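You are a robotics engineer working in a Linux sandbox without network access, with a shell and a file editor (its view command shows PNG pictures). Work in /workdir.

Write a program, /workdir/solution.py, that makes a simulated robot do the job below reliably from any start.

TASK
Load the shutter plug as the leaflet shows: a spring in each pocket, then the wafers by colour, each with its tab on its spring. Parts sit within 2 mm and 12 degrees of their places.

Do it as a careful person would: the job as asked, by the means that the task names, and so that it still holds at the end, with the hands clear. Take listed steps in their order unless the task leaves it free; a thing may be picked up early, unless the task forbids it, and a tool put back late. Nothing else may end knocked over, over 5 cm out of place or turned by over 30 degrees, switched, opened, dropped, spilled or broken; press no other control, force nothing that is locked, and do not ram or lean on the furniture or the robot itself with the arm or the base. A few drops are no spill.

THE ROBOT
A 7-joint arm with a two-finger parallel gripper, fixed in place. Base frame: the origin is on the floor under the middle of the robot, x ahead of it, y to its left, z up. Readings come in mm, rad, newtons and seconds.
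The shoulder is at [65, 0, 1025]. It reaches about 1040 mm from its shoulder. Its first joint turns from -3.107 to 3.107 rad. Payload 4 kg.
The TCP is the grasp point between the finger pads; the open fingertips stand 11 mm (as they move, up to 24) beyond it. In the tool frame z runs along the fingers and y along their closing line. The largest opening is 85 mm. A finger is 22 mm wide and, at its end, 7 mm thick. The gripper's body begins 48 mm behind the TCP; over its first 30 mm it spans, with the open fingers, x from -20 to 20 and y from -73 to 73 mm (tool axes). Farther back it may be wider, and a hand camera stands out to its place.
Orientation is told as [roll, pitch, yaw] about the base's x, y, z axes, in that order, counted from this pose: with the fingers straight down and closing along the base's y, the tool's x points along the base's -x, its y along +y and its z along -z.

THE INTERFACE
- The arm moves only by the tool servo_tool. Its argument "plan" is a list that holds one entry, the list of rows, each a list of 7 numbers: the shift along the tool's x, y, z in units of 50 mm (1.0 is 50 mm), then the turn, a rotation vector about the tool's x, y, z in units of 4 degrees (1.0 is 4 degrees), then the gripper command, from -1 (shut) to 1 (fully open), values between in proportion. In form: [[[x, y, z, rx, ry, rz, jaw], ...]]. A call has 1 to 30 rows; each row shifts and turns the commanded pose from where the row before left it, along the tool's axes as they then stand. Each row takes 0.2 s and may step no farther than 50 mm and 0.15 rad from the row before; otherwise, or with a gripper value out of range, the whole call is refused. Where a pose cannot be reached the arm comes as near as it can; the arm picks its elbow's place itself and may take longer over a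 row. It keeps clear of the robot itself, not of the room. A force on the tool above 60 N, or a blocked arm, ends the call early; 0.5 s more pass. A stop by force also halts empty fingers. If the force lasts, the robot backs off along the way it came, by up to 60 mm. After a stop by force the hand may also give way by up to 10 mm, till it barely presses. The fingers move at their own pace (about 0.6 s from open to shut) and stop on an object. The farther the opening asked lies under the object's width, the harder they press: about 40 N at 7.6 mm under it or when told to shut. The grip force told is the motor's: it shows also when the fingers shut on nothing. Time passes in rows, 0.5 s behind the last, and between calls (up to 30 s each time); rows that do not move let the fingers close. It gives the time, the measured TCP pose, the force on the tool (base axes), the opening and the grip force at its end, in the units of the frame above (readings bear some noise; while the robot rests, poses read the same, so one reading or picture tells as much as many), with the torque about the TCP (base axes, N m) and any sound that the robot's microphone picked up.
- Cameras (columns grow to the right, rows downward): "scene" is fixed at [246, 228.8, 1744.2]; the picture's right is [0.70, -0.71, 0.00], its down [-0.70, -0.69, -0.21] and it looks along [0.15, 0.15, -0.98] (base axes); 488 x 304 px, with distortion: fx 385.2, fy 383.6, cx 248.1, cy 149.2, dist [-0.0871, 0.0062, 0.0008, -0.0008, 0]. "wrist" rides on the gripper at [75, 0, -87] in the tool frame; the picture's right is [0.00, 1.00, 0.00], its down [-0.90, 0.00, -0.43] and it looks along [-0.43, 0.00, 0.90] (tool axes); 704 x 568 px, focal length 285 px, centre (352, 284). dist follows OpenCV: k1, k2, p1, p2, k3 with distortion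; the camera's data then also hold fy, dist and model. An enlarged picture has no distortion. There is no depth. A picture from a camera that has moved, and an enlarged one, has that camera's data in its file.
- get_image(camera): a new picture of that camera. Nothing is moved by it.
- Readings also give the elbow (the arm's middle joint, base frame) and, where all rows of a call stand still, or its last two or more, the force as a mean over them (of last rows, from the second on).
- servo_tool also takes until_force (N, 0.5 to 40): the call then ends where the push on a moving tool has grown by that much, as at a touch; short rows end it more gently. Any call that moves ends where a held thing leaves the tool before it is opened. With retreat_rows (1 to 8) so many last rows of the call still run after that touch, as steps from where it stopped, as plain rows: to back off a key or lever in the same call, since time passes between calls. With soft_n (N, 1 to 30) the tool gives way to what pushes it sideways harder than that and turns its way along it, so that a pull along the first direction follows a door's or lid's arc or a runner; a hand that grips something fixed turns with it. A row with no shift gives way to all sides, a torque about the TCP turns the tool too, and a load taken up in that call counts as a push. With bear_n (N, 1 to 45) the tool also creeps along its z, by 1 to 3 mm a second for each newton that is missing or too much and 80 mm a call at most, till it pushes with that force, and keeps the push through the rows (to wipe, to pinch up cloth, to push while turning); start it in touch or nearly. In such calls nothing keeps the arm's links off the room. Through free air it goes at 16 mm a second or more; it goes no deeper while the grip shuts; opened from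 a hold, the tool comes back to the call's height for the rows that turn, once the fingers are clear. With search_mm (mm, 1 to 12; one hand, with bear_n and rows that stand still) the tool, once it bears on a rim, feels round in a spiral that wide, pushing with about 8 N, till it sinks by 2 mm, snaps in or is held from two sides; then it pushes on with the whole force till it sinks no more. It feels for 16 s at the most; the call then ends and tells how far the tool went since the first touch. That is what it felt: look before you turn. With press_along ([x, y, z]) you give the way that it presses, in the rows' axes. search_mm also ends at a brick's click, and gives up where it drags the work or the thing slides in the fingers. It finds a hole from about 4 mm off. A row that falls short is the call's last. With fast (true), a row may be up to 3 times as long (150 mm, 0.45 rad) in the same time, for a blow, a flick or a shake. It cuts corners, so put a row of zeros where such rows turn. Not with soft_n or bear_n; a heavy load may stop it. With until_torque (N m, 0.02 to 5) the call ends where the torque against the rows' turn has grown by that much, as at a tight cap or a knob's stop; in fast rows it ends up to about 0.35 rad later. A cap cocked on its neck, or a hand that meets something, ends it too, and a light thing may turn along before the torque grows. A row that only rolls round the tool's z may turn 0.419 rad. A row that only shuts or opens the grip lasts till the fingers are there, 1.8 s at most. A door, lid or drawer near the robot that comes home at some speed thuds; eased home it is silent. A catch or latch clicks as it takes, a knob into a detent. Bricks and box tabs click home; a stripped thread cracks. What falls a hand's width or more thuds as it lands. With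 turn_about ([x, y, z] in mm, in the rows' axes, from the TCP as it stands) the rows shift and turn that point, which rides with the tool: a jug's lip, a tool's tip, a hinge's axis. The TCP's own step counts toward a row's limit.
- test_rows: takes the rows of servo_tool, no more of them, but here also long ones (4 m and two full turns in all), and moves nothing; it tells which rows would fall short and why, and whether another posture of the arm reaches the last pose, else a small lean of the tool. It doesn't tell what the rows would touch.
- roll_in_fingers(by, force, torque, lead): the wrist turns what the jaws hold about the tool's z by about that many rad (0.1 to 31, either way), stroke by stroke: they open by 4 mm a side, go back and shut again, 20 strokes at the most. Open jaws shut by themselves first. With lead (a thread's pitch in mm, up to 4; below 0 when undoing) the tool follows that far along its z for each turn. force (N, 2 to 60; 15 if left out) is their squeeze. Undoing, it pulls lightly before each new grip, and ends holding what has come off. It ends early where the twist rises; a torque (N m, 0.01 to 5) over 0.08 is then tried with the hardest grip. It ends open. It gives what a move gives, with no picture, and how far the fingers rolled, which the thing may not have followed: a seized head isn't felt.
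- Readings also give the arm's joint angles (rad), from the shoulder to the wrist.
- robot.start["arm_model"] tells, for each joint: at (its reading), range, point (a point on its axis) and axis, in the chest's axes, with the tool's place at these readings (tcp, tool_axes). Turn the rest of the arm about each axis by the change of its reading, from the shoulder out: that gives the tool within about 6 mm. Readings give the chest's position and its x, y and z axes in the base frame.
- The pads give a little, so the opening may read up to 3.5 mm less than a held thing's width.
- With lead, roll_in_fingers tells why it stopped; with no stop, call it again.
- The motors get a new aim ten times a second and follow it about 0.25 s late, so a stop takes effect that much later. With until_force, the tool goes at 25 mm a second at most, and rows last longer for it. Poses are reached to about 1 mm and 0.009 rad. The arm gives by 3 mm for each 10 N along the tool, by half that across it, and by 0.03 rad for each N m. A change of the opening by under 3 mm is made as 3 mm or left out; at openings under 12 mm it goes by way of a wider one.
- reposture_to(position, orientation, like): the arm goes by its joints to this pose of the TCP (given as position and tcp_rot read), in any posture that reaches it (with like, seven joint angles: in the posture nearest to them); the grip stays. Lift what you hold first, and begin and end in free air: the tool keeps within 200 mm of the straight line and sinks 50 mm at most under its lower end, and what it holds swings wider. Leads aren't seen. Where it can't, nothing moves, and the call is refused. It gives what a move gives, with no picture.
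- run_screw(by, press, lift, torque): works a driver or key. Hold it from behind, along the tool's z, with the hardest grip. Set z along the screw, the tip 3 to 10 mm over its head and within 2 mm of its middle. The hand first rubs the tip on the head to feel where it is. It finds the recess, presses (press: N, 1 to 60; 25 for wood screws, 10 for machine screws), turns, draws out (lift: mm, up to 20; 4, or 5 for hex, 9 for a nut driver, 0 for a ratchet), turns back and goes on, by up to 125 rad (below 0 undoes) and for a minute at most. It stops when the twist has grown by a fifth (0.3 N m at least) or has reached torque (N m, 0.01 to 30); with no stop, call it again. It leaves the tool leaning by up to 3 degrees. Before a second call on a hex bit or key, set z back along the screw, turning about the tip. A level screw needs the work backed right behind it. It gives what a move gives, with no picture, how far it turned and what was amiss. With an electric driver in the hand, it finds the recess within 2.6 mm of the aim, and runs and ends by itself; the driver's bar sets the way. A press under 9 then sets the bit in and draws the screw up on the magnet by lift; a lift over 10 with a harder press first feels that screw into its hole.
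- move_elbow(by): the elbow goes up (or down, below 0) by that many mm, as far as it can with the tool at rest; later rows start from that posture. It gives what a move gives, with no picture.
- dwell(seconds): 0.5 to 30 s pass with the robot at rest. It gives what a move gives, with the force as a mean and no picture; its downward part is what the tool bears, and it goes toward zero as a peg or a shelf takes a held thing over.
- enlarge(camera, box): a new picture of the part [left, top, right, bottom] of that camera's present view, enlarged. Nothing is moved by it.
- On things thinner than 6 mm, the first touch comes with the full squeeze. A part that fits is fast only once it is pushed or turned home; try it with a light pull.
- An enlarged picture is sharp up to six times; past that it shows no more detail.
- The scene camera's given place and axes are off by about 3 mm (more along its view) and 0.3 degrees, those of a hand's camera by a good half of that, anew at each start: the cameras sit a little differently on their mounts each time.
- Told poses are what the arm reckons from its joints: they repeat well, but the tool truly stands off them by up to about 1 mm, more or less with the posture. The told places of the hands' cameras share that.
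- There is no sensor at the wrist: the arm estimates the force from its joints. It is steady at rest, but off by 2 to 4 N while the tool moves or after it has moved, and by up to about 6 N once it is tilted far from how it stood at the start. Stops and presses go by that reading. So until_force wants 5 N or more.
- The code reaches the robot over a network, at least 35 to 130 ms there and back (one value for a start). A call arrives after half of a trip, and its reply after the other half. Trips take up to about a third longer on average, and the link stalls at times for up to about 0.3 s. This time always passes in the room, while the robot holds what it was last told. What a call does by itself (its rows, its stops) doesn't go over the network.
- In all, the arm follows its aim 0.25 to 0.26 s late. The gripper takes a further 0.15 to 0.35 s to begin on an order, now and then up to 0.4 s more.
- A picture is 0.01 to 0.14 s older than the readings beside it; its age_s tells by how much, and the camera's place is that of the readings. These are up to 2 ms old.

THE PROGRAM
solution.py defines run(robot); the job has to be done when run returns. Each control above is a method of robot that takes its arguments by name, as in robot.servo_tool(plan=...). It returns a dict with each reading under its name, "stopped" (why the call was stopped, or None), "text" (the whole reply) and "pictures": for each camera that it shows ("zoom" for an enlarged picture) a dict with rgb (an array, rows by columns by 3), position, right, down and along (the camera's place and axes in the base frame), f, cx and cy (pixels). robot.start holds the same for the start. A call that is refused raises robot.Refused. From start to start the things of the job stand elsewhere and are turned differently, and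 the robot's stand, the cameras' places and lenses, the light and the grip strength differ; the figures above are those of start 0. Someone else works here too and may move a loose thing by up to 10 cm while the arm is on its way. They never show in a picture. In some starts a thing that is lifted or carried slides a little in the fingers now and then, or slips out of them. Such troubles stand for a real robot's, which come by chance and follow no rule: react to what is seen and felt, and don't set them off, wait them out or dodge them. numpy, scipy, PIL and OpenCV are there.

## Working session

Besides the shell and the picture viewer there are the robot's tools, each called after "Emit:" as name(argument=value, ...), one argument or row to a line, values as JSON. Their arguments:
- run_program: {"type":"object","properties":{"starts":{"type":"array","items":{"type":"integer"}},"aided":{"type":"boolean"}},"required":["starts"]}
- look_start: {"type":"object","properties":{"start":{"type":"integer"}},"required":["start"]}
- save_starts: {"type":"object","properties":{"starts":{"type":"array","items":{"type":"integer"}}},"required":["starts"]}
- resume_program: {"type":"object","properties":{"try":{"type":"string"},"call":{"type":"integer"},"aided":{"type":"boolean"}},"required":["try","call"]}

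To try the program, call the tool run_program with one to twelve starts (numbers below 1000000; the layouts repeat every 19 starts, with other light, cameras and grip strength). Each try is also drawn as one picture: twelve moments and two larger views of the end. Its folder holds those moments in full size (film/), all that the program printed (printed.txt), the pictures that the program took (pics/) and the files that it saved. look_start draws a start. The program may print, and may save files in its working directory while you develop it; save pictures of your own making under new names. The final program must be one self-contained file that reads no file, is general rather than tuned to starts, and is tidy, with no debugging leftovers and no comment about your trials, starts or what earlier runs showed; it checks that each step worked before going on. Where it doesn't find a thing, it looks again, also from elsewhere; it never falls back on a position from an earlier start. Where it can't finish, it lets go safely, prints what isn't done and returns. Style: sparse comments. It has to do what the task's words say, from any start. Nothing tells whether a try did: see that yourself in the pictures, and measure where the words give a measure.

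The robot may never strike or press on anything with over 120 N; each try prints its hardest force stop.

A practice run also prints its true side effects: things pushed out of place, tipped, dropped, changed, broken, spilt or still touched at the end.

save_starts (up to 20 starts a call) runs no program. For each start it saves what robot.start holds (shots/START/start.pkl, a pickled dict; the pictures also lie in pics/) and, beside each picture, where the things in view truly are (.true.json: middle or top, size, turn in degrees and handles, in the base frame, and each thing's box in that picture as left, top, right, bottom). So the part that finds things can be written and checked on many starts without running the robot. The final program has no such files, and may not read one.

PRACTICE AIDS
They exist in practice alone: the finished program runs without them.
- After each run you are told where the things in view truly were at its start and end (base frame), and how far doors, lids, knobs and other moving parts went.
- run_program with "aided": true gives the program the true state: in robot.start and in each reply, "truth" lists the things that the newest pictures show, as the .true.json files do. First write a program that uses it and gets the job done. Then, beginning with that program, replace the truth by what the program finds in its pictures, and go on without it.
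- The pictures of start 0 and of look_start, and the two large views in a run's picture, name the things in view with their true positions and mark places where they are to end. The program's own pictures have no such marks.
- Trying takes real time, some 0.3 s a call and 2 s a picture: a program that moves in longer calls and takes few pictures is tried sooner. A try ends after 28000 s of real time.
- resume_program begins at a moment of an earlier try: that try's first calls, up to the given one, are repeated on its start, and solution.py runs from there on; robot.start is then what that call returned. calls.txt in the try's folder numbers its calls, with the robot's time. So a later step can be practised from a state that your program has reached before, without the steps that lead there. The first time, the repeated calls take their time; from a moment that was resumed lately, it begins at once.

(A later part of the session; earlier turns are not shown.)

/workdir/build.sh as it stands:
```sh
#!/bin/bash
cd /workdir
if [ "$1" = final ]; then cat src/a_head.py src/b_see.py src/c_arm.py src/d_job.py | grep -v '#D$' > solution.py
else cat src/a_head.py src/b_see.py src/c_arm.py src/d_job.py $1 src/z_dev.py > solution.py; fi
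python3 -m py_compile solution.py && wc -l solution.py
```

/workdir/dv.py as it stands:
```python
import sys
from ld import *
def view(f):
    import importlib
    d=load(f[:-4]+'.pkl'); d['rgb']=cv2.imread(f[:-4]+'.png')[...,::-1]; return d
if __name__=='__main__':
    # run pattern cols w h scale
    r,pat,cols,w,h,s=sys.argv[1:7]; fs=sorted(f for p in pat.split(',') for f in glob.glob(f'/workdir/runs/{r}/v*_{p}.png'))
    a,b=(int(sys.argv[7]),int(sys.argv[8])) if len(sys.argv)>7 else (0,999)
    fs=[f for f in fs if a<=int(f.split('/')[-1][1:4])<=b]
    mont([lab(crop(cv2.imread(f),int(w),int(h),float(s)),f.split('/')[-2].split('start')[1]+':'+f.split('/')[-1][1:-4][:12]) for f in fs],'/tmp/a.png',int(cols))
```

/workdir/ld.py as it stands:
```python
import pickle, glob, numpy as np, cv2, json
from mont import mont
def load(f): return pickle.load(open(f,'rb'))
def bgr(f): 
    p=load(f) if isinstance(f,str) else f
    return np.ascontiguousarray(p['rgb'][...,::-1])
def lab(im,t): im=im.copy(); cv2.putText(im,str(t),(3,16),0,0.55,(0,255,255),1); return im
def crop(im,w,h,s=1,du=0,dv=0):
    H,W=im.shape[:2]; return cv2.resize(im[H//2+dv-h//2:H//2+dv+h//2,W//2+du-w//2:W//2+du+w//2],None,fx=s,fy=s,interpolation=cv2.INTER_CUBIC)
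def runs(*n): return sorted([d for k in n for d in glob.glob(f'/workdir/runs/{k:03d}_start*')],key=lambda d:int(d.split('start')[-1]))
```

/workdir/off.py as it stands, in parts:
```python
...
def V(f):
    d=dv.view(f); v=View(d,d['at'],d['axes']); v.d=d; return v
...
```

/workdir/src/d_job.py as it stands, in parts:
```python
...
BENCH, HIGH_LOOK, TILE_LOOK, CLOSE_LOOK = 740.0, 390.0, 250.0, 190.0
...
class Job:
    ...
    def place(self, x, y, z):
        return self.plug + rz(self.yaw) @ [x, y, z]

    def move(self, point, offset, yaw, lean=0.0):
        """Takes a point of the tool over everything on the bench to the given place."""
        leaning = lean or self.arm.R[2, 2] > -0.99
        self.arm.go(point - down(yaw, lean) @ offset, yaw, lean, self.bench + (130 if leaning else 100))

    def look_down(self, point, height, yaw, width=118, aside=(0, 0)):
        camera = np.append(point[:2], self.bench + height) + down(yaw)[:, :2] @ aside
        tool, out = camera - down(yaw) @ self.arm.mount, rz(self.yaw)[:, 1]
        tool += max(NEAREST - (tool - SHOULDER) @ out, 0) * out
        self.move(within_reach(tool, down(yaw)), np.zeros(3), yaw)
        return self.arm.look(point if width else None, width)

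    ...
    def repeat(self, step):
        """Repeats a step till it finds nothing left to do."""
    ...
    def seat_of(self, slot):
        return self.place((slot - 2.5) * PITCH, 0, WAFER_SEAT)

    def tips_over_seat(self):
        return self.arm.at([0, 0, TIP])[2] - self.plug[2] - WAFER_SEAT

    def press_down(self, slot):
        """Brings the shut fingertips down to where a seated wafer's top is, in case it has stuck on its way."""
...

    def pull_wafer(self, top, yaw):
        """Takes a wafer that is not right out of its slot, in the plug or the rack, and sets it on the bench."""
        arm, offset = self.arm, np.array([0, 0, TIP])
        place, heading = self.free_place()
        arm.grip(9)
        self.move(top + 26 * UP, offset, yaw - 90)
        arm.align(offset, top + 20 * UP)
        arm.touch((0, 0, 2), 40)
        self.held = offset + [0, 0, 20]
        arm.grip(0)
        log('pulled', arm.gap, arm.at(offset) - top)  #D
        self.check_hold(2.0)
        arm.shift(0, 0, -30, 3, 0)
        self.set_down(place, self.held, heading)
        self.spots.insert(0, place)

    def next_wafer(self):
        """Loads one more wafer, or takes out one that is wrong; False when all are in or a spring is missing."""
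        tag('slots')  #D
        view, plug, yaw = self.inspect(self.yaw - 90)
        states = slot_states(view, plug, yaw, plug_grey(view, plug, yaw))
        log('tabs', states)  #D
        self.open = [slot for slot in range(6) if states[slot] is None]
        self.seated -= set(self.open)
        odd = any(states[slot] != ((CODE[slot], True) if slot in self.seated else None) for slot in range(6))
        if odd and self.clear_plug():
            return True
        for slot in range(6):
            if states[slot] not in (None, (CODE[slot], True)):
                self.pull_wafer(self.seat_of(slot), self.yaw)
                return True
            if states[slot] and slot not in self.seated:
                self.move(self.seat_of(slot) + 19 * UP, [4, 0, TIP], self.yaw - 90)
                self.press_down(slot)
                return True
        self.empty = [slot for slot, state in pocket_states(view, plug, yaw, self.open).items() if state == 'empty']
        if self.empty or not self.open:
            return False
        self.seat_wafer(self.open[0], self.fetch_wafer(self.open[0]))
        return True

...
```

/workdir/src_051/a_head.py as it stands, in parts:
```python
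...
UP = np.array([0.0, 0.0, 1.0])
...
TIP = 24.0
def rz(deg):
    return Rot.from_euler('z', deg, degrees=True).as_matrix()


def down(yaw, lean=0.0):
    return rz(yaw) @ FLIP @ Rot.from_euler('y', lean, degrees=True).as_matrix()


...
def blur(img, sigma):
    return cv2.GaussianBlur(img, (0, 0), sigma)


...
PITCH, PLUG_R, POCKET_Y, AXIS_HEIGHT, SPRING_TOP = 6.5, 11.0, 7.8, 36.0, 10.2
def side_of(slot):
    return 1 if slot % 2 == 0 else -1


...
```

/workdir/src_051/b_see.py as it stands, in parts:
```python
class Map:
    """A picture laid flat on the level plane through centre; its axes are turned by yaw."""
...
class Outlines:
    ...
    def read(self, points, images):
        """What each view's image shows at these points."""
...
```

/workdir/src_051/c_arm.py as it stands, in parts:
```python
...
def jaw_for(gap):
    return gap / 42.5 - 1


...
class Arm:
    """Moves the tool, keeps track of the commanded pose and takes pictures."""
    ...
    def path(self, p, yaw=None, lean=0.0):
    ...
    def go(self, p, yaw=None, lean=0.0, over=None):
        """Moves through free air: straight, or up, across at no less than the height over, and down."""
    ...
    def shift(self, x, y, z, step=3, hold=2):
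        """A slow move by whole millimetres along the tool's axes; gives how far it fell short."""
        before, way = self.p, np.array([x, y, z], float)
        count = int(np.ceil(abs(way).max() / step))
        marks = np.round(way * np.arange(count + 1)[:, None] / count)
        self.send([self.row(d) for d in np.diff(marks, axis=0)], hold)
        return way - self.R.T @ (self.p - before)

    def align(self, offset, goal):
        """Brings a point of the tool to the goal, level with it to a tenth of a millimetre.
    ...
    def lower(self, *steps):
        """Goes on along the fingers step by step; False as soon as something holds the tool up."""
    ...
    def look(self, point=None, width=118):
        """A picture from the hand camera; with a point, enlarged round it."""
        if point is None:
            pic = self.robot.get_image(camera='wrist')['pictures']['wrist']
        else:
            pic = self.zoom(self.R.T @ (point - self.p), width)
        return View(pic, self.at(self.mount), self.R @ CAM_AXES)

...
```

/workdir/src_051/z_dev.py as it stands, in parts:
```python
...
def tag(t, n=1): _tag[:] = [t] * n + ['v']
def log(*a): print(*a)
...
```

View /workdir/m.png

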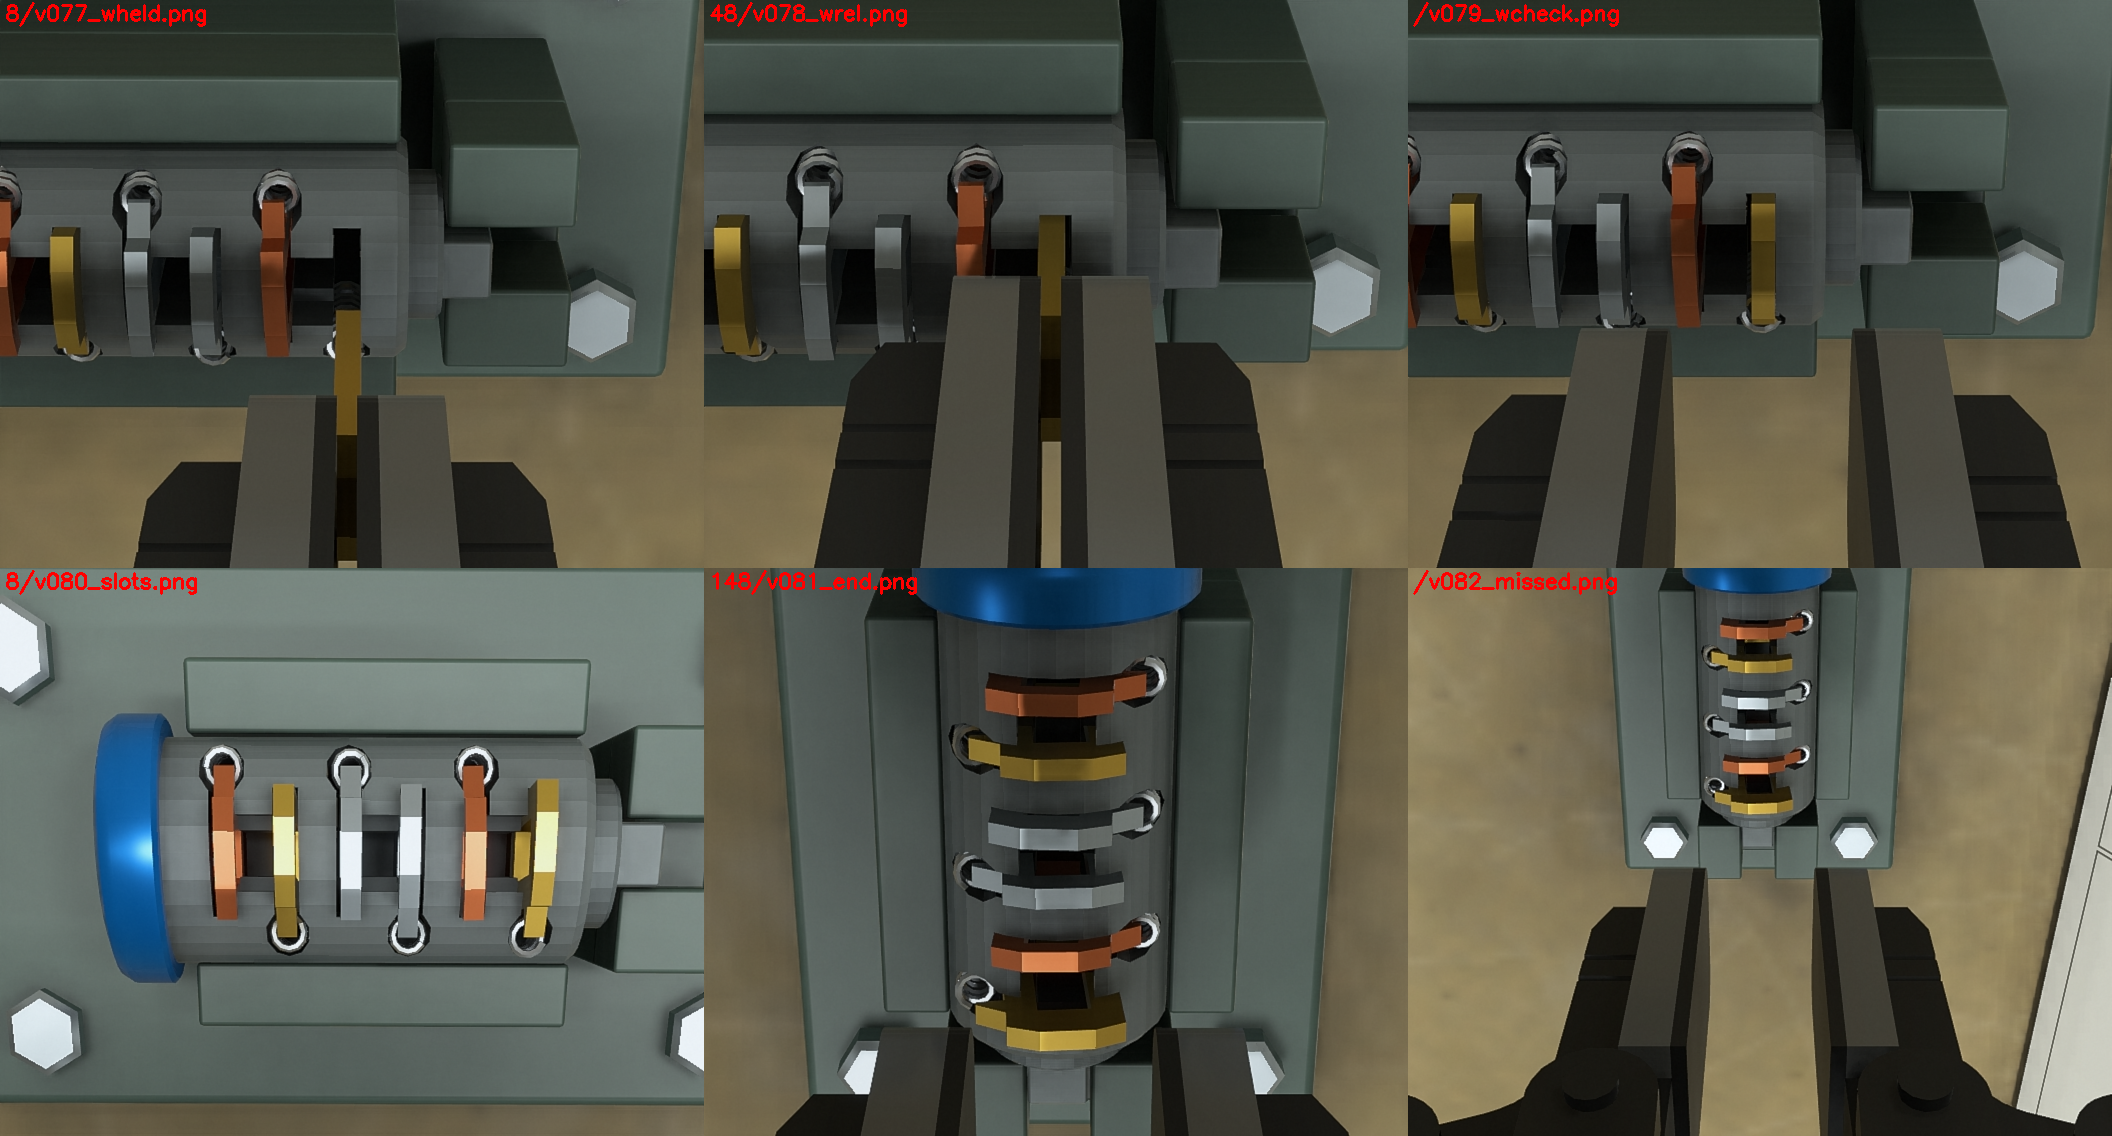

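```bash
cd /workdir && sed -n '/^def spring_at/,/^class Outlines/p' src/b_see.py; tail -22 runs/053_start148/calls.txt; grep -h '^pressed' runs/04[26]*/log.txt runs/051*/log.txt | awk '{printf "%.1f\n", $2}' | sort -n | uniq -c | tr '\n' ';'; grep -c '^stuck' runs/04[26]*/log.txt runs/051*/log.txt | grep -v ':0'
```

```text
def spring_at(view, floor, reach, wood):
    """(middle of its top, None) of a standing spring, (middle, yaw) of a lying one, or None."""
    top, clear = ring_at(view, floor + SPRING_TOP * UP, reach)
    middle, yaw, score = coil_at(view, floor + 2 * UP, reach, wood)
    log('ring', top, round(clear, 2), 'coil', middle, yaw, round(score, 3))  #D
    if clear > 0.3:
        return top, None
    return (middle, yaw) if score > 0.06 else None


def height_of(view, point, other_view, other_point):
    """The height at which two lines of sight pass each other."""
    rays = np.array([point - view.at, other_view.at - other_point]).T
    return (view.at + rays[:, 0] * np.linalg.lstsq(rays, other_view.at - view.at, rcond=None)[0][0])[2]


def pocket_shine(view, top):
    """How bright a ring in a pocket's mouth is beside the plug round it."""
    flat = Map(view, top, 0, 8, 0.1)
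    img = np.log(flat.grey + 12)
    a = np.radians(np.arange(0, 360, 10))
    cells = np.mgrid[-8:9, -8:9].reshape(2, -1, 1) + flat.mid[0] + 1.8 / flat.res * np.array([[np.sin(a)], [np.cos(a)]])
    return np.percentile(map_coordinates(img, cells, order=1), 25, axis=1).max() - np.median(img)


def pocket_states(view, plug, yaw, slots):
    """By slot, how its pocket is: 'empty', 'filled', or 'perched' for a spring that has not sunk in."""
    tops = [plug + rz(yaw) @ [(slot - 2.5) * PITCH, side_of(slot) * POCKET_Y, 7.5] for slot in slots]
    rings = [ring_at(view, top, 3) for top in tops]
    offsets = np.reshape([ring - top for (ring, _), top in zip(rings, tops)], (-1, 3))
    seen = np.array([clear > 0.17 for _, clear in rings])
    shift = np.median(offsets[seen], axis=0) if seen.sum() > 2 else np.zeros(3)
    log('pockets', np.array([pocket_shine(view, top + shift) for top in tops]), np.array([r[1] for r in rings]), np.linalg.norm(offsets - shift, axis=1))  #D
    return {slot: 'empty' if pocket_shine(view, top + shift) < -0.32 else 'filled' if np.linalg.norm(off - shift) < 1.3
            else 'perched' for slot, top, off in zip(slots, tops, offsets)}


def room_map(flat, things):
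    """Gives the distance of points from the nearest thing in a map; below 0 inside one."""
    room = flat.res * (distance_transform_edt(~things) - distance_transform_edt(things))
    if not things.any():
        room[:] = 99
    cell = lambda points: ((points - flat.centre) @ flat.axes / flat.res + flat.mid)[..., ::-1].T
    return lambda points: map_coordinates(room, cell(np.atleast_2d(points)), order=1, mode='nearest')


def leaflet_area(flat, wood):
    """The part of a map that the standing leaflet covers."""
    paper = wood.paper(flat).astype(np.uint8)
    area = np.zeros_like(paper)
    paper[flat.points[..., :2] @ unit(flat.centre[:2]) < np.linalg.norm(flat.centre[:2])] = 0
    if paper.any():
        cv2.fillConvexPoly(area, cv2.convexHull(cv2.findNonZero(paper)), 1)
    return area > 0


def front_edge(flat):
    """The y, in the map's axes, at which the bench ends toward the robot."""
    rows = np.percentile(flat.grey[:int(flat.mid[1])], 70, axis=1)
    return (gaussian_filter1d(rows, 1.5, order=1).argmax() - flat.mid[1]) * flat.res


RACK_HEIGHT, RACK_PITCH, WAFER_TOP = 19.0, 28.0, 34.0


def rack_shape(x, y):
    ends = contrast((abs(abs(x) - 76) < 10) & (abs(y) < 18), (abs(abs(x) - 81) < 15) & (abs(y) < 28))
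    return (ends + contrast((abs(x) < 86) & (abs(y) < 18), (abs(x) < 96) & (abs(y) < 28))) / 2


def find_rack(view, near, wood):
    """Centre of the top and yaw of the long dark wafer rack, or None."""
    flat = Map(view, near, 0, 330, 2.0)
    dark = flat.closed(wood.dark(flat), 18).astype(np.float32)
    on_bench = blur((flat.seen & ~wood.other(flat)).astype(np.float32), 60 / flat.res) > 0.4
    _, cell, yaw = best_turn(dark, rack_shape, range(0, 180, 4), 101, flat.res, on_bench)
    score, cell, yaw = best_turn(dark, rack_shape, np.arange(yaw - 3, yaw + 3.1), 101, flat.res,
                                 flat.away(flat.place(cell)) < 15)
    log('rack score', score)  #D
    return (flat.place(cell), yaw) if score > 0.62 else None


def metal_of(rgb, neutral):
    """Names a wafer's colour, given a grey thing's colour in the same light."""
    r, g, b = np.log((np.asarray(rgb) + 3) / (np.asarray(neutral) + 3))
    if r - b < 0.35:
        return 'steel'
    return 'copper' if r - g > 0.45 * (r - b) else 'brass'


def wafer_from_above(view, near, yaw):
    """The wafer in the rack near a place: (top's middle, yaw, side of its tab or 0 if it is askew, metal) or None."""
    flat = Map(view, near, yaw, 20, 0.2)
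    neutral = np.median(flat.rgb[flat.away(near) < 10], axis=0)
    bright = np.log((flat.rgb + 8) / (neutral + 8)).max(2).clip(0, 0.4)
    shape = lambda x, y: contrast((abs(x) < 1) & (abs(y) < 7), (abs(x) < 2.2) & (abs(y) < 8.3))
    score, cell, turn = best_turn(bright, shape, range(-12, 13, 2), 9, flat.res,
                                  (blur(bright, 4 / flat.res) < 0.15) & (flat.away(near) < 10))
    if score < 0.15:
        return None
    rows = [(s, y, -s, 0) for s in (-1, 1) for y in np.arange(-6.5, 6.6, 0.5)]
    rows = np.array(rows + [(x, s * 7.0, 0, -s) for s in (-1, 1) for x in np.arange(-0.6, 0.61, 0.15)])
    points, steps = np.insert(rows[:, :2], 2, -1.5, axis=1), np.insert(rows[:, 2:], 2, 0, axis=1)
    x, share = fit_edges(view, lambda x: (points @ rz(x[3]).T + x[:3], steps @ rz(x[3]).T),
                         [*flat.place(cell), yaw + turn], 0, np.array([0, 0, 30, 0]), view.rgb.max(2))
    if share < 0.3:
        return None
    centre, yaw = x[:3], x[3]
    # The tab shifts the outline toward one edge of the rack.
    probes = np.array([[(u, s * 17.6, RACK_HEIGHT - WAFER_TOP) for u in range(-8, 9)] for s in (1, -1)])
    probes = probes @ rz(yaw).T + centre
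    beyond = abs(np.median(warmth(view.sample(probes)), axis=1) - warmth(neutral)) > 0.25
    tab = np.sign((np.where(beyond, 1, -1) * view.inside(probes).all(1)) @ [1, -1])
    ends = view.sample(np.array([[(0, y, -1.5) for y in (-9.5, -8.5, 8.5, 9.5)]]) @ rz(yaw).T + centre)
    tab *= np.log((ends + 8) / (neutral + 8)).max() < 0.35
    top = Map(view, centre, yaw, (0.6, 6.6), 0.1).rgb.reshape(-1, 3)
    top = np.median(top[np.argsort(top.max(1))[:len(top) // 2]], axis=0)
    return centre - tab * 1.3 * rz(yaw)[:, 1], yaw, tab, metal_of(top, neutral)


def wafer_from_side(view, top, R, reach):
    """Fits a standing wafer seen edge-on, R's x pointing to the camera; gives its top's middle and the share."""
    rows = [(x, s, 0.3, 0, -s) for s in (-1, 1) for x in np.arange(-5, 5.1, 0.5)]
    rows = np.array(rows + [(s * 5.7, y, 1.2, -s, 0) for s in (-1, 1) for y in np.arange(-0.6, 0.61, 0.06)])
    points, steps = rows[:, :3] @ R.T, rows[:, 3:] @ R[:, :2].T
    found, share = fit_edges(view, lambda x: (points + view.lift(x, top[2]), steps), top, reach, 0.01, view.rgb.max(2))
    return view.lift(found, top[2]), share


def slot_states(view, plug, yaw, neutral):
    """For each slot: None if it is empty, else its wafer's metal and whether the tab lies on the spring."""
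    def patch(slot, y, z, half):
        centre = plug + rz(yaw) @ [(slot - 2.5) * PITCH, side_of(slot) * y, z]
        return Map(view, centre, yaw, half, 0.1).rgb.reshape(-1, 3) / neutral.max()

    states = []
    for slot in range(6):
        top = np.median(np.vstack([patch(slot, y, 12.4, (0.5, 0.8)) for y in (-4.4, 4.4)]), axis=0)
        tab = np.percentile(patch(slot, POCKET_Y, 7.5, 0.9).max(1), 65)
        log('slot', slot, top.max(), tab)  #D
        states.append((metal_of(top * neutral.max(), neutral), tab > 0.8) if top.max() > 0.6 else None)
    return states


def wafer_surface():
    """(points, normals scaled by area) of a wafer: x toward the tab, y toward the top, z across its faces."""
    rim = np.array([(2.6, -11), (5.7, -9.8), (5.7, 4.6), (8.5, 4.6), (8.5, 5.4), (5.7, 7.2), (5.7, 9.8), (2.6, 11),
                    (-2.6, 11), (-5.7, 9.8), (-5.7, -9.8), (-2.6, -11)], np.float32)
    window = np.array([(2.55, -5.2), (-2.55, -5.2), (-2.55, 8), (2.55, 8)], np.float32)
    rows = [(x, y, z, 0, 0, 2.4 * z) for x in (-4.9, -3.35, -1.3, 1.3, 3.35, 4.9) for y in np.linspace(-10, 10, 14)
            for z in (-1, 1) if abs(x) > 2 or not -5.2 < y < 8]
    rows += [(x, y, z, 0, 0, 3 * z) for x, y in ((6.4, 5.2), (6.4, 6.2), (7.6, 5.2)) for z in (-1, 1)]
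    for loop in (rim, window):
        for a, b in zip(loop, np.roll(loop, -1, axis=0)):
            count = int(np.ceil(np.linalg.norm(b - a) / 2))
            area = 2 * (b - a)[::-1] * [1, -1] / count
            rows += [(*(a + (b - a) * (k + 0.5) / count), 0, *area, 0) for k in range(count)]
    rows = np.array(rows, np.float32)
    return rows[:, :3], rows[:, 3:]


WAFER, WAFER_NORMALS = wafer_surface()


class Outlines:
740 1128.2 s servo_tool
741 1129.3 s servo_tool
742 1130.5 s servo_tool
743 1130.5 s enlarge
744 1132.5 s servo_tool
745 1134.3 s servo_tool
746 1134.3 s enlarge
747 1136.5 s servo_tool
748 1137.7 s servo_tool
749 1138.8 s servo_tool
750 1140.0 s servo_tool
751 1141.1 s servo_tool
752 1142.3 s servo_tool
753 1143.4 s servo_tool
754 1144.8 s servo_tool
755 1146.5 s servo_tool
756 1146.6 s enlarge
757 1150.1 s servo_tool
758 1150.2 s enlarge
759 1151.8 s servo_tool
760 1151.8 s enlarge
761 1154.0 s servo_tool
      1 -0.6;      1 -0.5;      4 -0.4;      4 -0.3;      7 -0.2;     15 -0.1;      7 -0.0;     10 0.0;     25 0.1;     15 0.2;     14 0.3;     16 0.4;     17 0.5;     24 0.6;     12 0.7;      6 0.8;      8 0.9;      5 1.0;      3 1.1;      3 1.2;      1 1.3;      1 1.5;      1 1.6;      1 8.3;runs/042_start122/log.txt:1
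runs/042_start124/log.txt:1
runs/042_start126/log.txt:1
runs/042_start127/log.txt:1
runs/042_start129/log.txt:2
runs/042_start130/log.txt:1
runs/046_start132/log.txt:4
runs/046_start135/log.txt:1
runs/046_start138/log.txt:1
runs/046_start140/log.txt:2
runs/046_start143/log.txt:1
runs/051_start150/log.txt:2
runs/051_start151/log.txt:1
runs/051_start153/log.txt:1
```

```bash
cd /workdir && grep -E '^mount|^fit' runs/053_start148/log.txt | tail -3; python3 - <<'E'
import sys; sys.path.insert(0,'/workdir')
from off import *
v=V('/workdir/runs/053_start148/v079_wcheck.png'); print(v.d['p'], v.d['R'], v.d['mount'])
E
grep -E "^release" runs/053_start148/log.txt | tail -1
```

```text
fit (array([459.8 , 353.48, 776.16]), -44.82308889226518, 0.8907103825136612)
fit (array([459.77, 353.65, 776.1 ]), -44.844200407854736, 0.9158878504672897)
fit (array([459.73, 353.66, 776.17]), -44.8342070586725, 0.9142857142857143)
[467.6 339.6 831.4] [[ 0.71  0.71  0.  ]
 [ 0.71 -0.71 -0.  ]
 [ 0.    0.   -1.  ]] [ 76.27   1.2  -89.62]
release [15.73 -0.81  0.91] 1.3649516079271962
```

```bash
cd /workdir && cat > src/x_press.py <<'E'


def work(self):
    a = self.arm
    a.mount = np.array([76.27, 1.2, -89.62]); a.jaw = jaw_for(14)
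    self.plug, self.yaw = np.array([459.55, 353.75, 776.15]), -44.84
    self.bench = 740.1; self.seated = set(range(6))
    def see(name):
        a.go(self.place(0, 0, 36) - down(self.yaw - 90) @ [4, 0, TIP], self.yaw - 90)
        tag(name); a.look(self.place(0, 0, 10), 130)
    for rep, (slot, depth, dy) in enumerate([(5, -0.3, -0.5), (5, -0.3, 0), (5, -0.8, -0.5), (5, -0.3, 0.5), (5, -1.5, 0), (3, -0.3, 0), (3, -0.8, 0), (3, -0.3, -0.5),
                                             (5, -0.3, 3), (5, -0.8, 3), (5, -1.5, 3), (3, -0.8, 3), (5, -0.3, -0.5), (5, -0.3, -0.3), (5, -0.3, 3)]):
        a.jaw = -1.0
        self.move(self.seat_of(slot) + (12 + depth) * UP, [4, -dy, TIP], self.yaw - 90)
        a.align([4, -dy, TIP], self.seat_of(slot) + (12 + depth) * UP)
        a.lower(3, 3, 3, 3)
        log('RESULT', rep, slot, depth, dy, self.tips_over_seat(), a.reply['contact_force'])
        a.shift(0, 0, -20, 5, 0)
        see(f'r{rep}')
Job.work = work
E
./build.sh src/x_press.py
```

```text
1784 solution.py
```

Emit:
resume_program(
  try="053_start148",
  call=745,
)

```text
start 148: the program ran to its end; ended at 1383 s after 182 calls; force stops 0; side effects: none; picture: runs/054_start148/film.png
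truly, at the start (base frame, mm): copper wafer middle [494.0, 129.0, 763.0], turned -31.0 degrees; brass wafer middle [398.0, 187.0, 763.0], turned -31.0 degrees; wafer spring middle [337.0, 493.0, 746.0], turned 49.0 degrees; steel wafer middle [446.0, 158.0, 763.0], turned -31.0 degrees; wafer spring middle [309.0, 411.0, 746.0], turned 70.0 degrees; wafer spring middle [301.0, 387.0, 746.0], turned -99.0 degrees; copper wafer middle [470.0, 144.0, 763.0], turned -31.0 degrees; brass wafer middle [374.0, 202.0, 763.0], turned -31.0 degrees; wafer holder middle [433.0, 164.0, 749.0], turned -31.0 degrees; shutter plug middle [460.0, 354.0, 776.0], turned -45.0 degrees; leaflet middle [551.0, 513.0, 873.0], turned -48.0 degrees; spring holder middle [318.0, 453.0, 750.0], turned -45.0 degrees
truly, at the end (base frame, mm): wafer spring middle [446.0, 357.0, 778.0], turned -103.0 degrees; copper wafer middle [447.0, 368.0, 778.0], turned -45.0 degrees; wafer spring middle [455.0, 347.0, 778.0], turned -164.0 degrees; brass wafer middle [468.0, 343.0, 778.0], turned 135.0 degrees; wafer spring middle [452.0, 372.0, 778.0], turned 43.0 degrees; steel wafer middle [459.0, 352.0, 778.0], turned 135.0 degrees; wafer spring middle [463.0, 338.0, 778.0], turned 28.0 degrees; steel wafer middle [457.0, 358.0, 778.0], turned -45.0 degrees; wafer spring middle [461.0, 363.0, 778.0], turned -88.0 degrees; copper wafer middle [466.0, 349.0, 778.0], turned -45.0 degrees; wafer spring middle [470.0, 354.0, 778.0], turned 165.0 degrees; brass wafer middle [450.0, 361.0, 778.0], turned 135.0 degrees; shutter plug middle [458.0, 355.0, 776.0], turned -45.0 degrees; leaflet middle [551.0, 513.0, 873.0], turned -48.0 degrees; spring holder middle [318.0, 453.0, 750.0], turned -45.0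 degrees; wafer holder middle [433.0, 164.0, 749.0], turned -32.0 degrees
```

```bash
cd /workdir && grep -E 'RESULT|Trace|Error|MISS' runs/054_start148/log.txt | cut -c1-200; python3 - <<'E'
import cv2, glob, numpy as np
d='/workdir/runs/054_start148/'
fs=sorted(glob.glob(d+'v*_r*.png'))
ims=[cv2.putText(cv2.imread(f)[130:400,100:620].copy(),f[-12:],(5,20),0,0.7,(0,0,255),2) for f in fs]
while len(ims)%4: ims.append(ims[0]*0)
cv2.imwrite('/workdir/m.png', np.vstack([np.hstack(ims[k:k+4]) for k in range(0,len(ims),4)]))
E
```

```text
RESULT 0 5 -0.3 -0.5 -0.3497600006560333 [0.6, 1.7, 0.3]
RESULT 1 5 -0.3 0 0.05009599987204183 [0.6, 1.6, -0.6]
RESULT 2 5 -0.8 -0.5 -0.24995200001603735 [0.8, 0.9, 0.2]
RESULT 3 5 -0.3 0.5 -0.24970000120094937 [0.8, 0.5, 0.7]
RESULT 4 5 -1.5 0 -0.4499999999999318 [1.9, 1.2, 1.7]
RESULT 5 3 -0.3 0 -0.3499520000160601 [0.1, 0.9, 0.2]
RESULT 6 3 -0.8 0 -0.5499520000159919 [0.8, 1.3, 2.0]
RESULT 7 3 -0.3 -0.5 -0.14970000062498912 [-0.1, 0.5, -0.4]
RESULT 8 5 -0.3 3 -0.14976000065598782 [0.1, 2.4, 1.6]
RESULT 9 5 -0.8 3 -0.14990400012800364 [0.2, 2.2, 1.1]
RESULT 10 5 -1.5 3 -0.3495080032810165 [0.0, 1.1, 2.0]
RESULT 11 3 -0.8 3 -0.04965200124092917 [1.3, 1.7, 0.0]
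RESULT 12 5 -0.3 -0.5 0.1501199998639322 [1.1, 1.6, 0.4]
RESULT 13 5 -0.3 -0.3 -0.24995200001603735 [-0.4, 0.4, -0.6]
RESULT 14 5 -0.3 3 -0.3499040001280491 [2.5, -0.4, -0.2]
```

View /workdir/m.png

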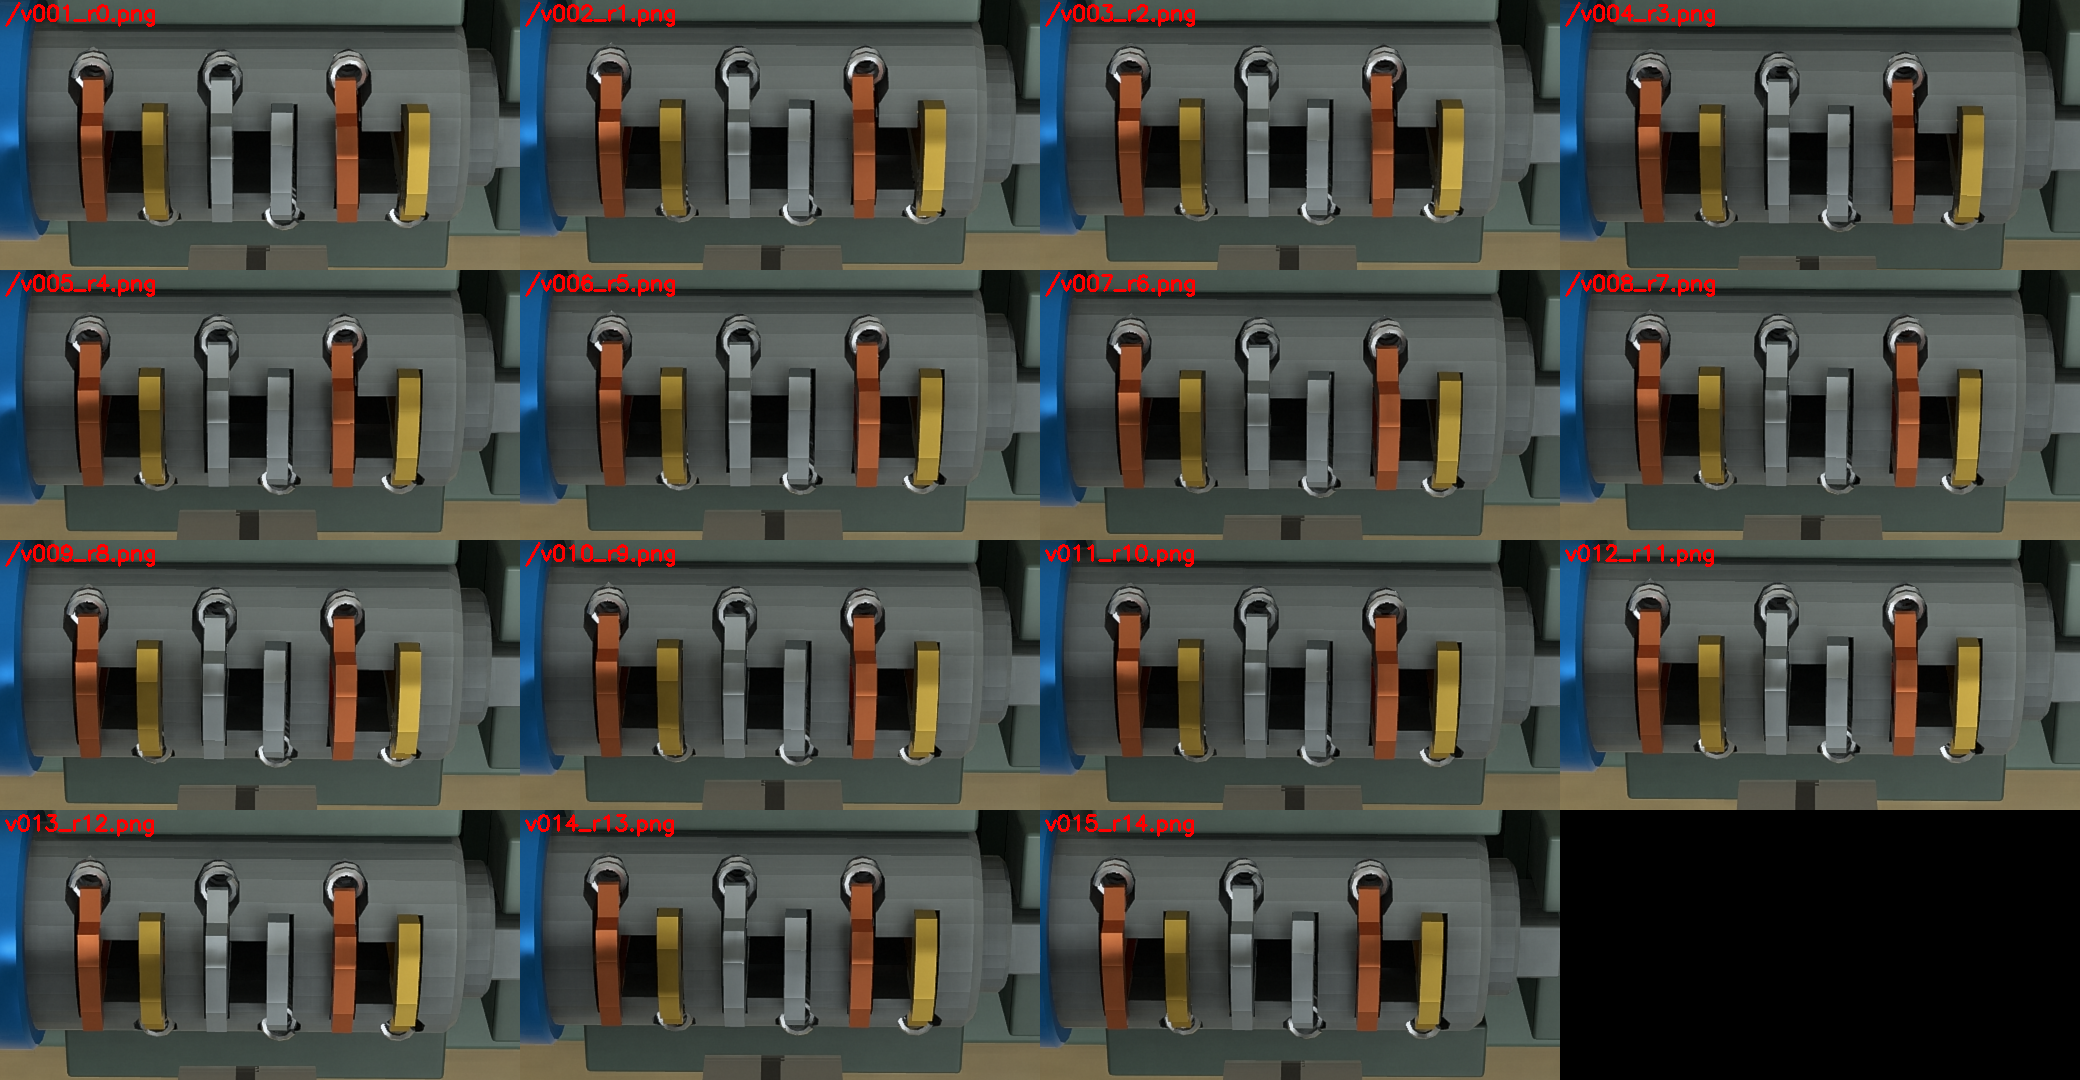

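```bash
cd /workdir && cat > src/x_press.py <<'E'


def work(self):
    a = self.arm
    a.mount = np.array([76.27, 1.2, -89.62]); a.jaw = jaw_for(14)
    self.plug, self.yaw = np.array([459.55, 353.75, 776.15]), -44.84
    self.bench = 740.1; self.seated = set(range(6))
    for rep in range(2):
        for side in (-100, -120, -141, -168):
            tag(f's{-side}'); self.look_down(self.place(0, 0, 11), CLOSE_LOOK, self.yaw, 118, (0, side))
        self.move(self.seat_of(5) + 19 * UP, [4, 0, TIP], self.yaw - 90)
        self.open = [5]; self.press_down(5)
Job.work = work
E
./build.sh src/x_press.py
```

```text
1777 solution.py
```

Emit:
resume_program(
  try="053_start148",
  call=755,
)

```text
start 148: the program ran to its end; ended at 1205 s after 50 calls; force stops 0; side effects: none; picture: runs/055_start148/film.png
truly, at the start (base frame, mm): copper wafer middle [494.0, 129.0, 763.0], turned -31.0 degrees; brass wafer middle [398.0, 187.0, 763.0], turned -31.0 degrees; wafer spring middle [337.0, 493.0, 746.0], turned 49.0 degrees; steel wafer middle [446.0, 158.0, 763.0], turned -31.0 degrees; wafer spring middle [309.0, 411.0, 746.0], turned 70.0 degrees; wafer spring middle [301.0, 387.0, 746.0], turned -99.0 degrees; copper wafer middle [470.0, 144.0, 763.0], turned -31.0 degrees; brass wafer middle [374.0, 202.0, 763.0], turned -31.0 degrees; wafer holder middle [433.0, 164.0, 749.0], turned -31.0 degrees; shutter plug middle [460.0, 354.0, 776.0], turned -45.0 degrees; leaflet middle [551.0, 513.0, 873.0], turned -48.0 degrees; spring holder middle [318.0, 453.0, 750.0], turned -45.0 degrees
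truly, at the end (base frame, mm): wafer spring middle [447.0, 355.0, 778.0], turned -103.0 degrees; copper wafer middle [449.0, 366.0, 778.0], turned -45.0 degrees; wafer spring middle [456.0, 346.0, 778.0], turned -164.0 degrees; brass wafer middle [469.0, 342.0, 779.0], turned 135.0 degrees; wafer spring middle [453.0, 371.0, 778.0], turned 44.0 degrees; steel wafer middle [460.0, 351.0, 778.0], turned 135.0 degrees; wafer spring middle [465.0, 337.0, 778.0], turned 28.0 degrees; steel wafer middle [458.0, 357.0, 778.0], turned -45.0 degrees; wafer spring middle [462.0, 362.0, 778.0], turned -88.0 degrees; copper wafer middle [467.0, 348.0, 778.0], turned -44.0 degrees; wafer spring middle [472.0, 353.0, 778.0], turned 165.0 degrees; brass wafer middle [451.0, 360.0, 778.0], turned 135.0 degrees; shutter plug middle [459.0, 354.0, 776.0], turned -45.0 degrees; leaflet middle [551.0, 513.0, 873.0], turned -48.0 degrees; wafer holder middle [433.0, 164.0, 749.0], turned -32.0 degrees; spring holder middle [318.0, 453.0, 750.0], turned -45.0 degrees
```

```bash
cd /workdir && grep -E 'pressed|stuck|Trace|Error|MISS' runs/055_start148/log.txt | cut -c1-200; python3 - <<'E'
import sys; sys.path.insert(0,'/workdir')
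from off import *
d='/workdir/runs/055_start148/'
fs=sorted(glob.glob(d+'v*_s1*.png'))
ims=[]
for f in fs:
    v=V(f); m=Map(v,np.array([459.55,353.75,776.15+11.8]),-44.84,(24,16),0.1)
    ims.append(cv2.putText(np.uint8(m.rgb[::-1,:,::-1]).copy(),f[-13:],(5,20),0,0.7,(0,0,255),2))
cv2.imwrite('/workdir/m.png', np.vstack([np.hstack(ims[k:k+4]) for k in range(0,len(ims),4)]))
E
```

```text
stuck 3.2500479999839627
pressed 0.05009599987204183
pressed 0.050155999687035546
```

View /workdir/m.png

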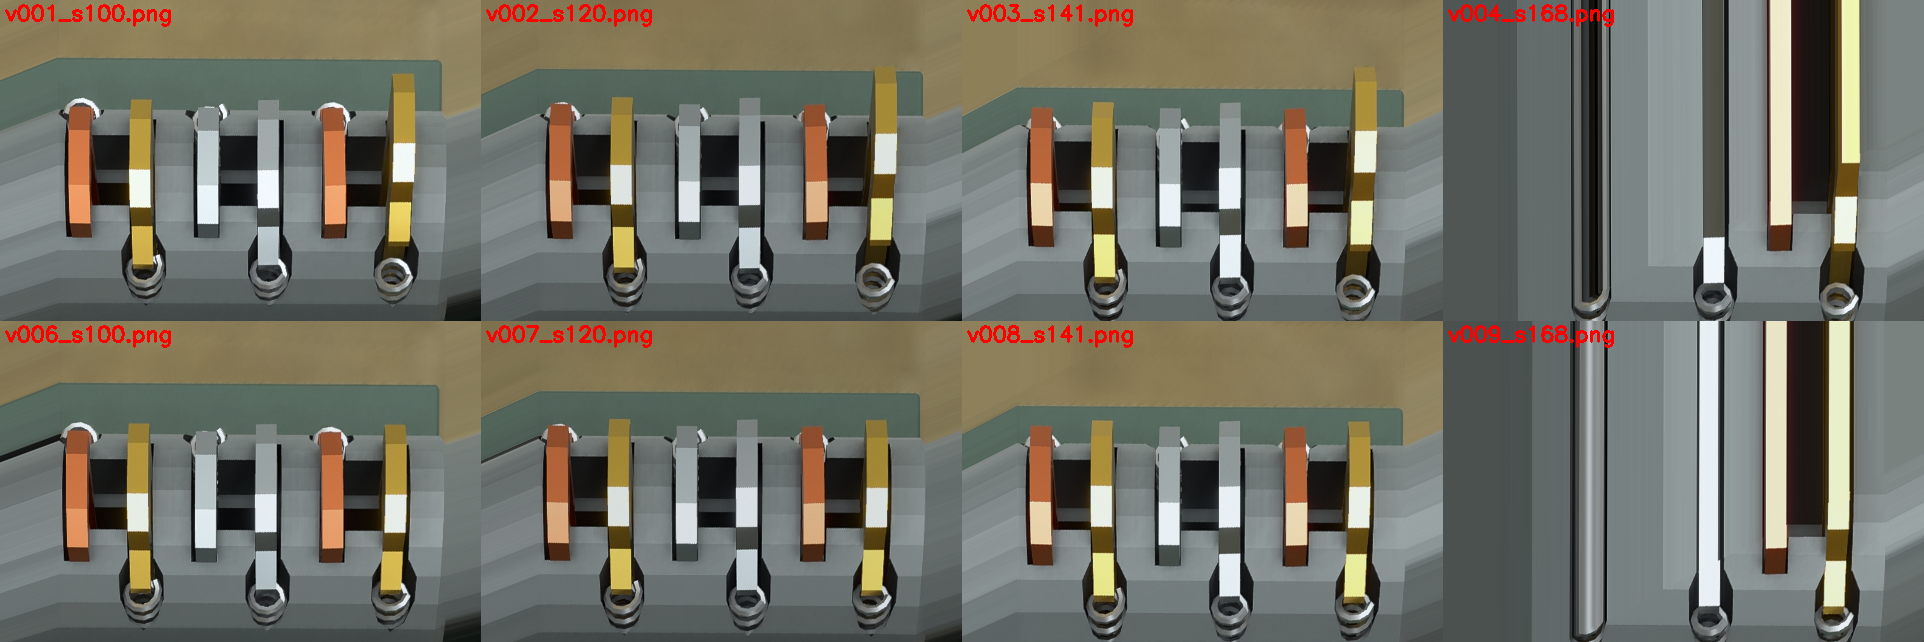

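```bash
cd /workdir && python3 - <<'E'
p='src/b_see.py'; s=open(p).read()
s=s.replace('''def wafer_surface():
''','''def wafer_ends(view, plug, yaw):
    """For each slot, how far across the plug its wafer's outline reaches in a slanting view; a raised one's goes farther."""
    ends = []
    for slot in range(6):
        flat = Map(view, plug + rz(yaw) @ [(slot - 2.5) * PITCH, 8, 11.8], yaw, (3.8, 4), 0.1)
        img = np.log(blur(flat.rgb, 2) + 12)
        ridge = np.minimum(*(abs(img[:, 26:-26] - flank).max(2) for flank in (img[:, :-52], img[:, 52:])))
        ends.append(4 + flat.res * (ridge.max(1) > 0.13).sum() + 0.3 * side_of(slot))
    return np.array(ends)


def wafer_surface():
''')
open(p,'w').write(s)
p='src/d_job.py'; s=open(p).read()
old='''        if self.empty or not self.open:
            return False
'''
new='''        if self.empty:
            return False
        if not self.open:
            return self.press_raised()
'''
assert old in s; s=s.replace(old,new)
old='''                self.move(self.seat_of(slot) + 19 * UP, [4, 0, TIP], self.yaw - 90)
                self.press_down(slot)
'''
new='''                self.press_again(slot)
'''
assert old in s; s=s.replace(old,new)
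s=s.replace('''    def pull_wafer(self, top, yaw):
''','''    def press_again(self, slot):
        self.move(self.seat_of(slot) + 19 * UP, [4, 0, TIP], self.yaw - 90)
        self.press_down(slot)

    def press_raised(self):
        """Presses down a wafer that is seen to stand higher than the others; False if there is none."""
        tag('level')  #D
        view = self.look_down(self.place(0, 0, 11), CLOSE_LOOK, self.yaw, 150, (0, -120))
        ends = wafer_ends(view, self.plug, self.yaw)
        log('ends', ends, ends.max() - np.median(ends))  #D
        if ends.max() < np.median(ends) + 1.2:
            return False
        self.misses += 3
        self.press_again(int(ends.argmax()))
        return True

    def pull_wafer(self, top, yaw):
''')
open(p,'w').write(s)
E
python3 - <<'E'
import sys; sys.path.insert(0,'/workdir')
from off import *
d='/workdir/runs/055_start148/'
for f in sorted(glob.glob(d+'v*_s1[024]*.png')):
    print(f[-13:], wafer_ends(V(f),np.array([459.55,353.75,776.15]),-44.84))
E
```

```text
v001_s100.png [6.9 6.  5.9 4.9 6.4 8.6]
v002_s120.png [6.4 6.3 6.  6.1 6.1 9.2]
v003_s141.png [5.8 5.8 5.7 5.6 5.7 9. ]
v006_s100.png [6.5 5.7 5.8 4.9 6.1 5.6]
v007_s120.png [6.3 6.2 6.  6.  6.  6.1]
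v008_s141.png [6.1 6.  5.9 5.9 5.9 5.9]
```

```bash
cd /workdir && sed -i 's/self.yaw, 150, (0, -120))/self.yaw, 150, (0, -130))/' src/d_job.py && cat > src/x_test.py <<'E'


_send = Arm.send
def _send2(self, rows, hold=2):
    log('ROWS', np.array(rows))
    _send(self, rows, hold)
    log('TEXT', self.reply['text'])
Arm.send = _send2
def _work(self):
    self.repeat(self.find_plug)
Job.work = _work
E
./build.sh src/x_test.py; python3 -c "
import pickle
print(open('/workdir/runs/051_start151/pics/000_wrist.json').read()[:400])"
```

```text
1803 solution.py
{"position": [-95.9, 375.3, 1183.8], "right": [-0.0012, 1.0, -0.0006], "down": [0.9028, 0.0014, 0.4301], "along": [0.4301, -0.0, -0.9028], "f": 284.6, "cx": 352.0, "cy": 284.0, "age_s": 0.035}
```

Emit:
run_program(
  starts=[151],
)

```text
start 151: the program ran to its end; ended at 17 s after 15 calls; force stops 0; side effects: none; picture: runs/056_start151/film.png
truly, at the start (base frame, mm): 
truly, at the end (base frame, mm): copper wafer middle [569.0, 274.0, 763.0], turned -28.0 degrees; brass wafer middle [470.0, 327.0, 763.0], turned -28.0 degrees; steel wafer middle [519.0, 301.0, 763.0], turned -28.0 degrees; steel wafer middle [495.0, 314.0, 763.0], turned -28.0 degrees; copper wafer middle [544.0, 287.0, 763.0], turned -28.0 degrees; wafer spring middle [343.0, 494.0, 746.0], turned -37.0 degrees; brass wafer middle [445.0, 340.0, 763.0], turned -28.0 degrees; shutter plug middle [460.0, 495.0, 776.0], turned -45.0 degrees; spring holder middle [318.0, 594.0, 750.0], turned -45.0 degrees; leaflet middle [706.0, 607.0, 873.0], turned -58.0 degrees; wafer holder middle [506.0, 306.0, 749.0], turned -28.0 degrees
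```

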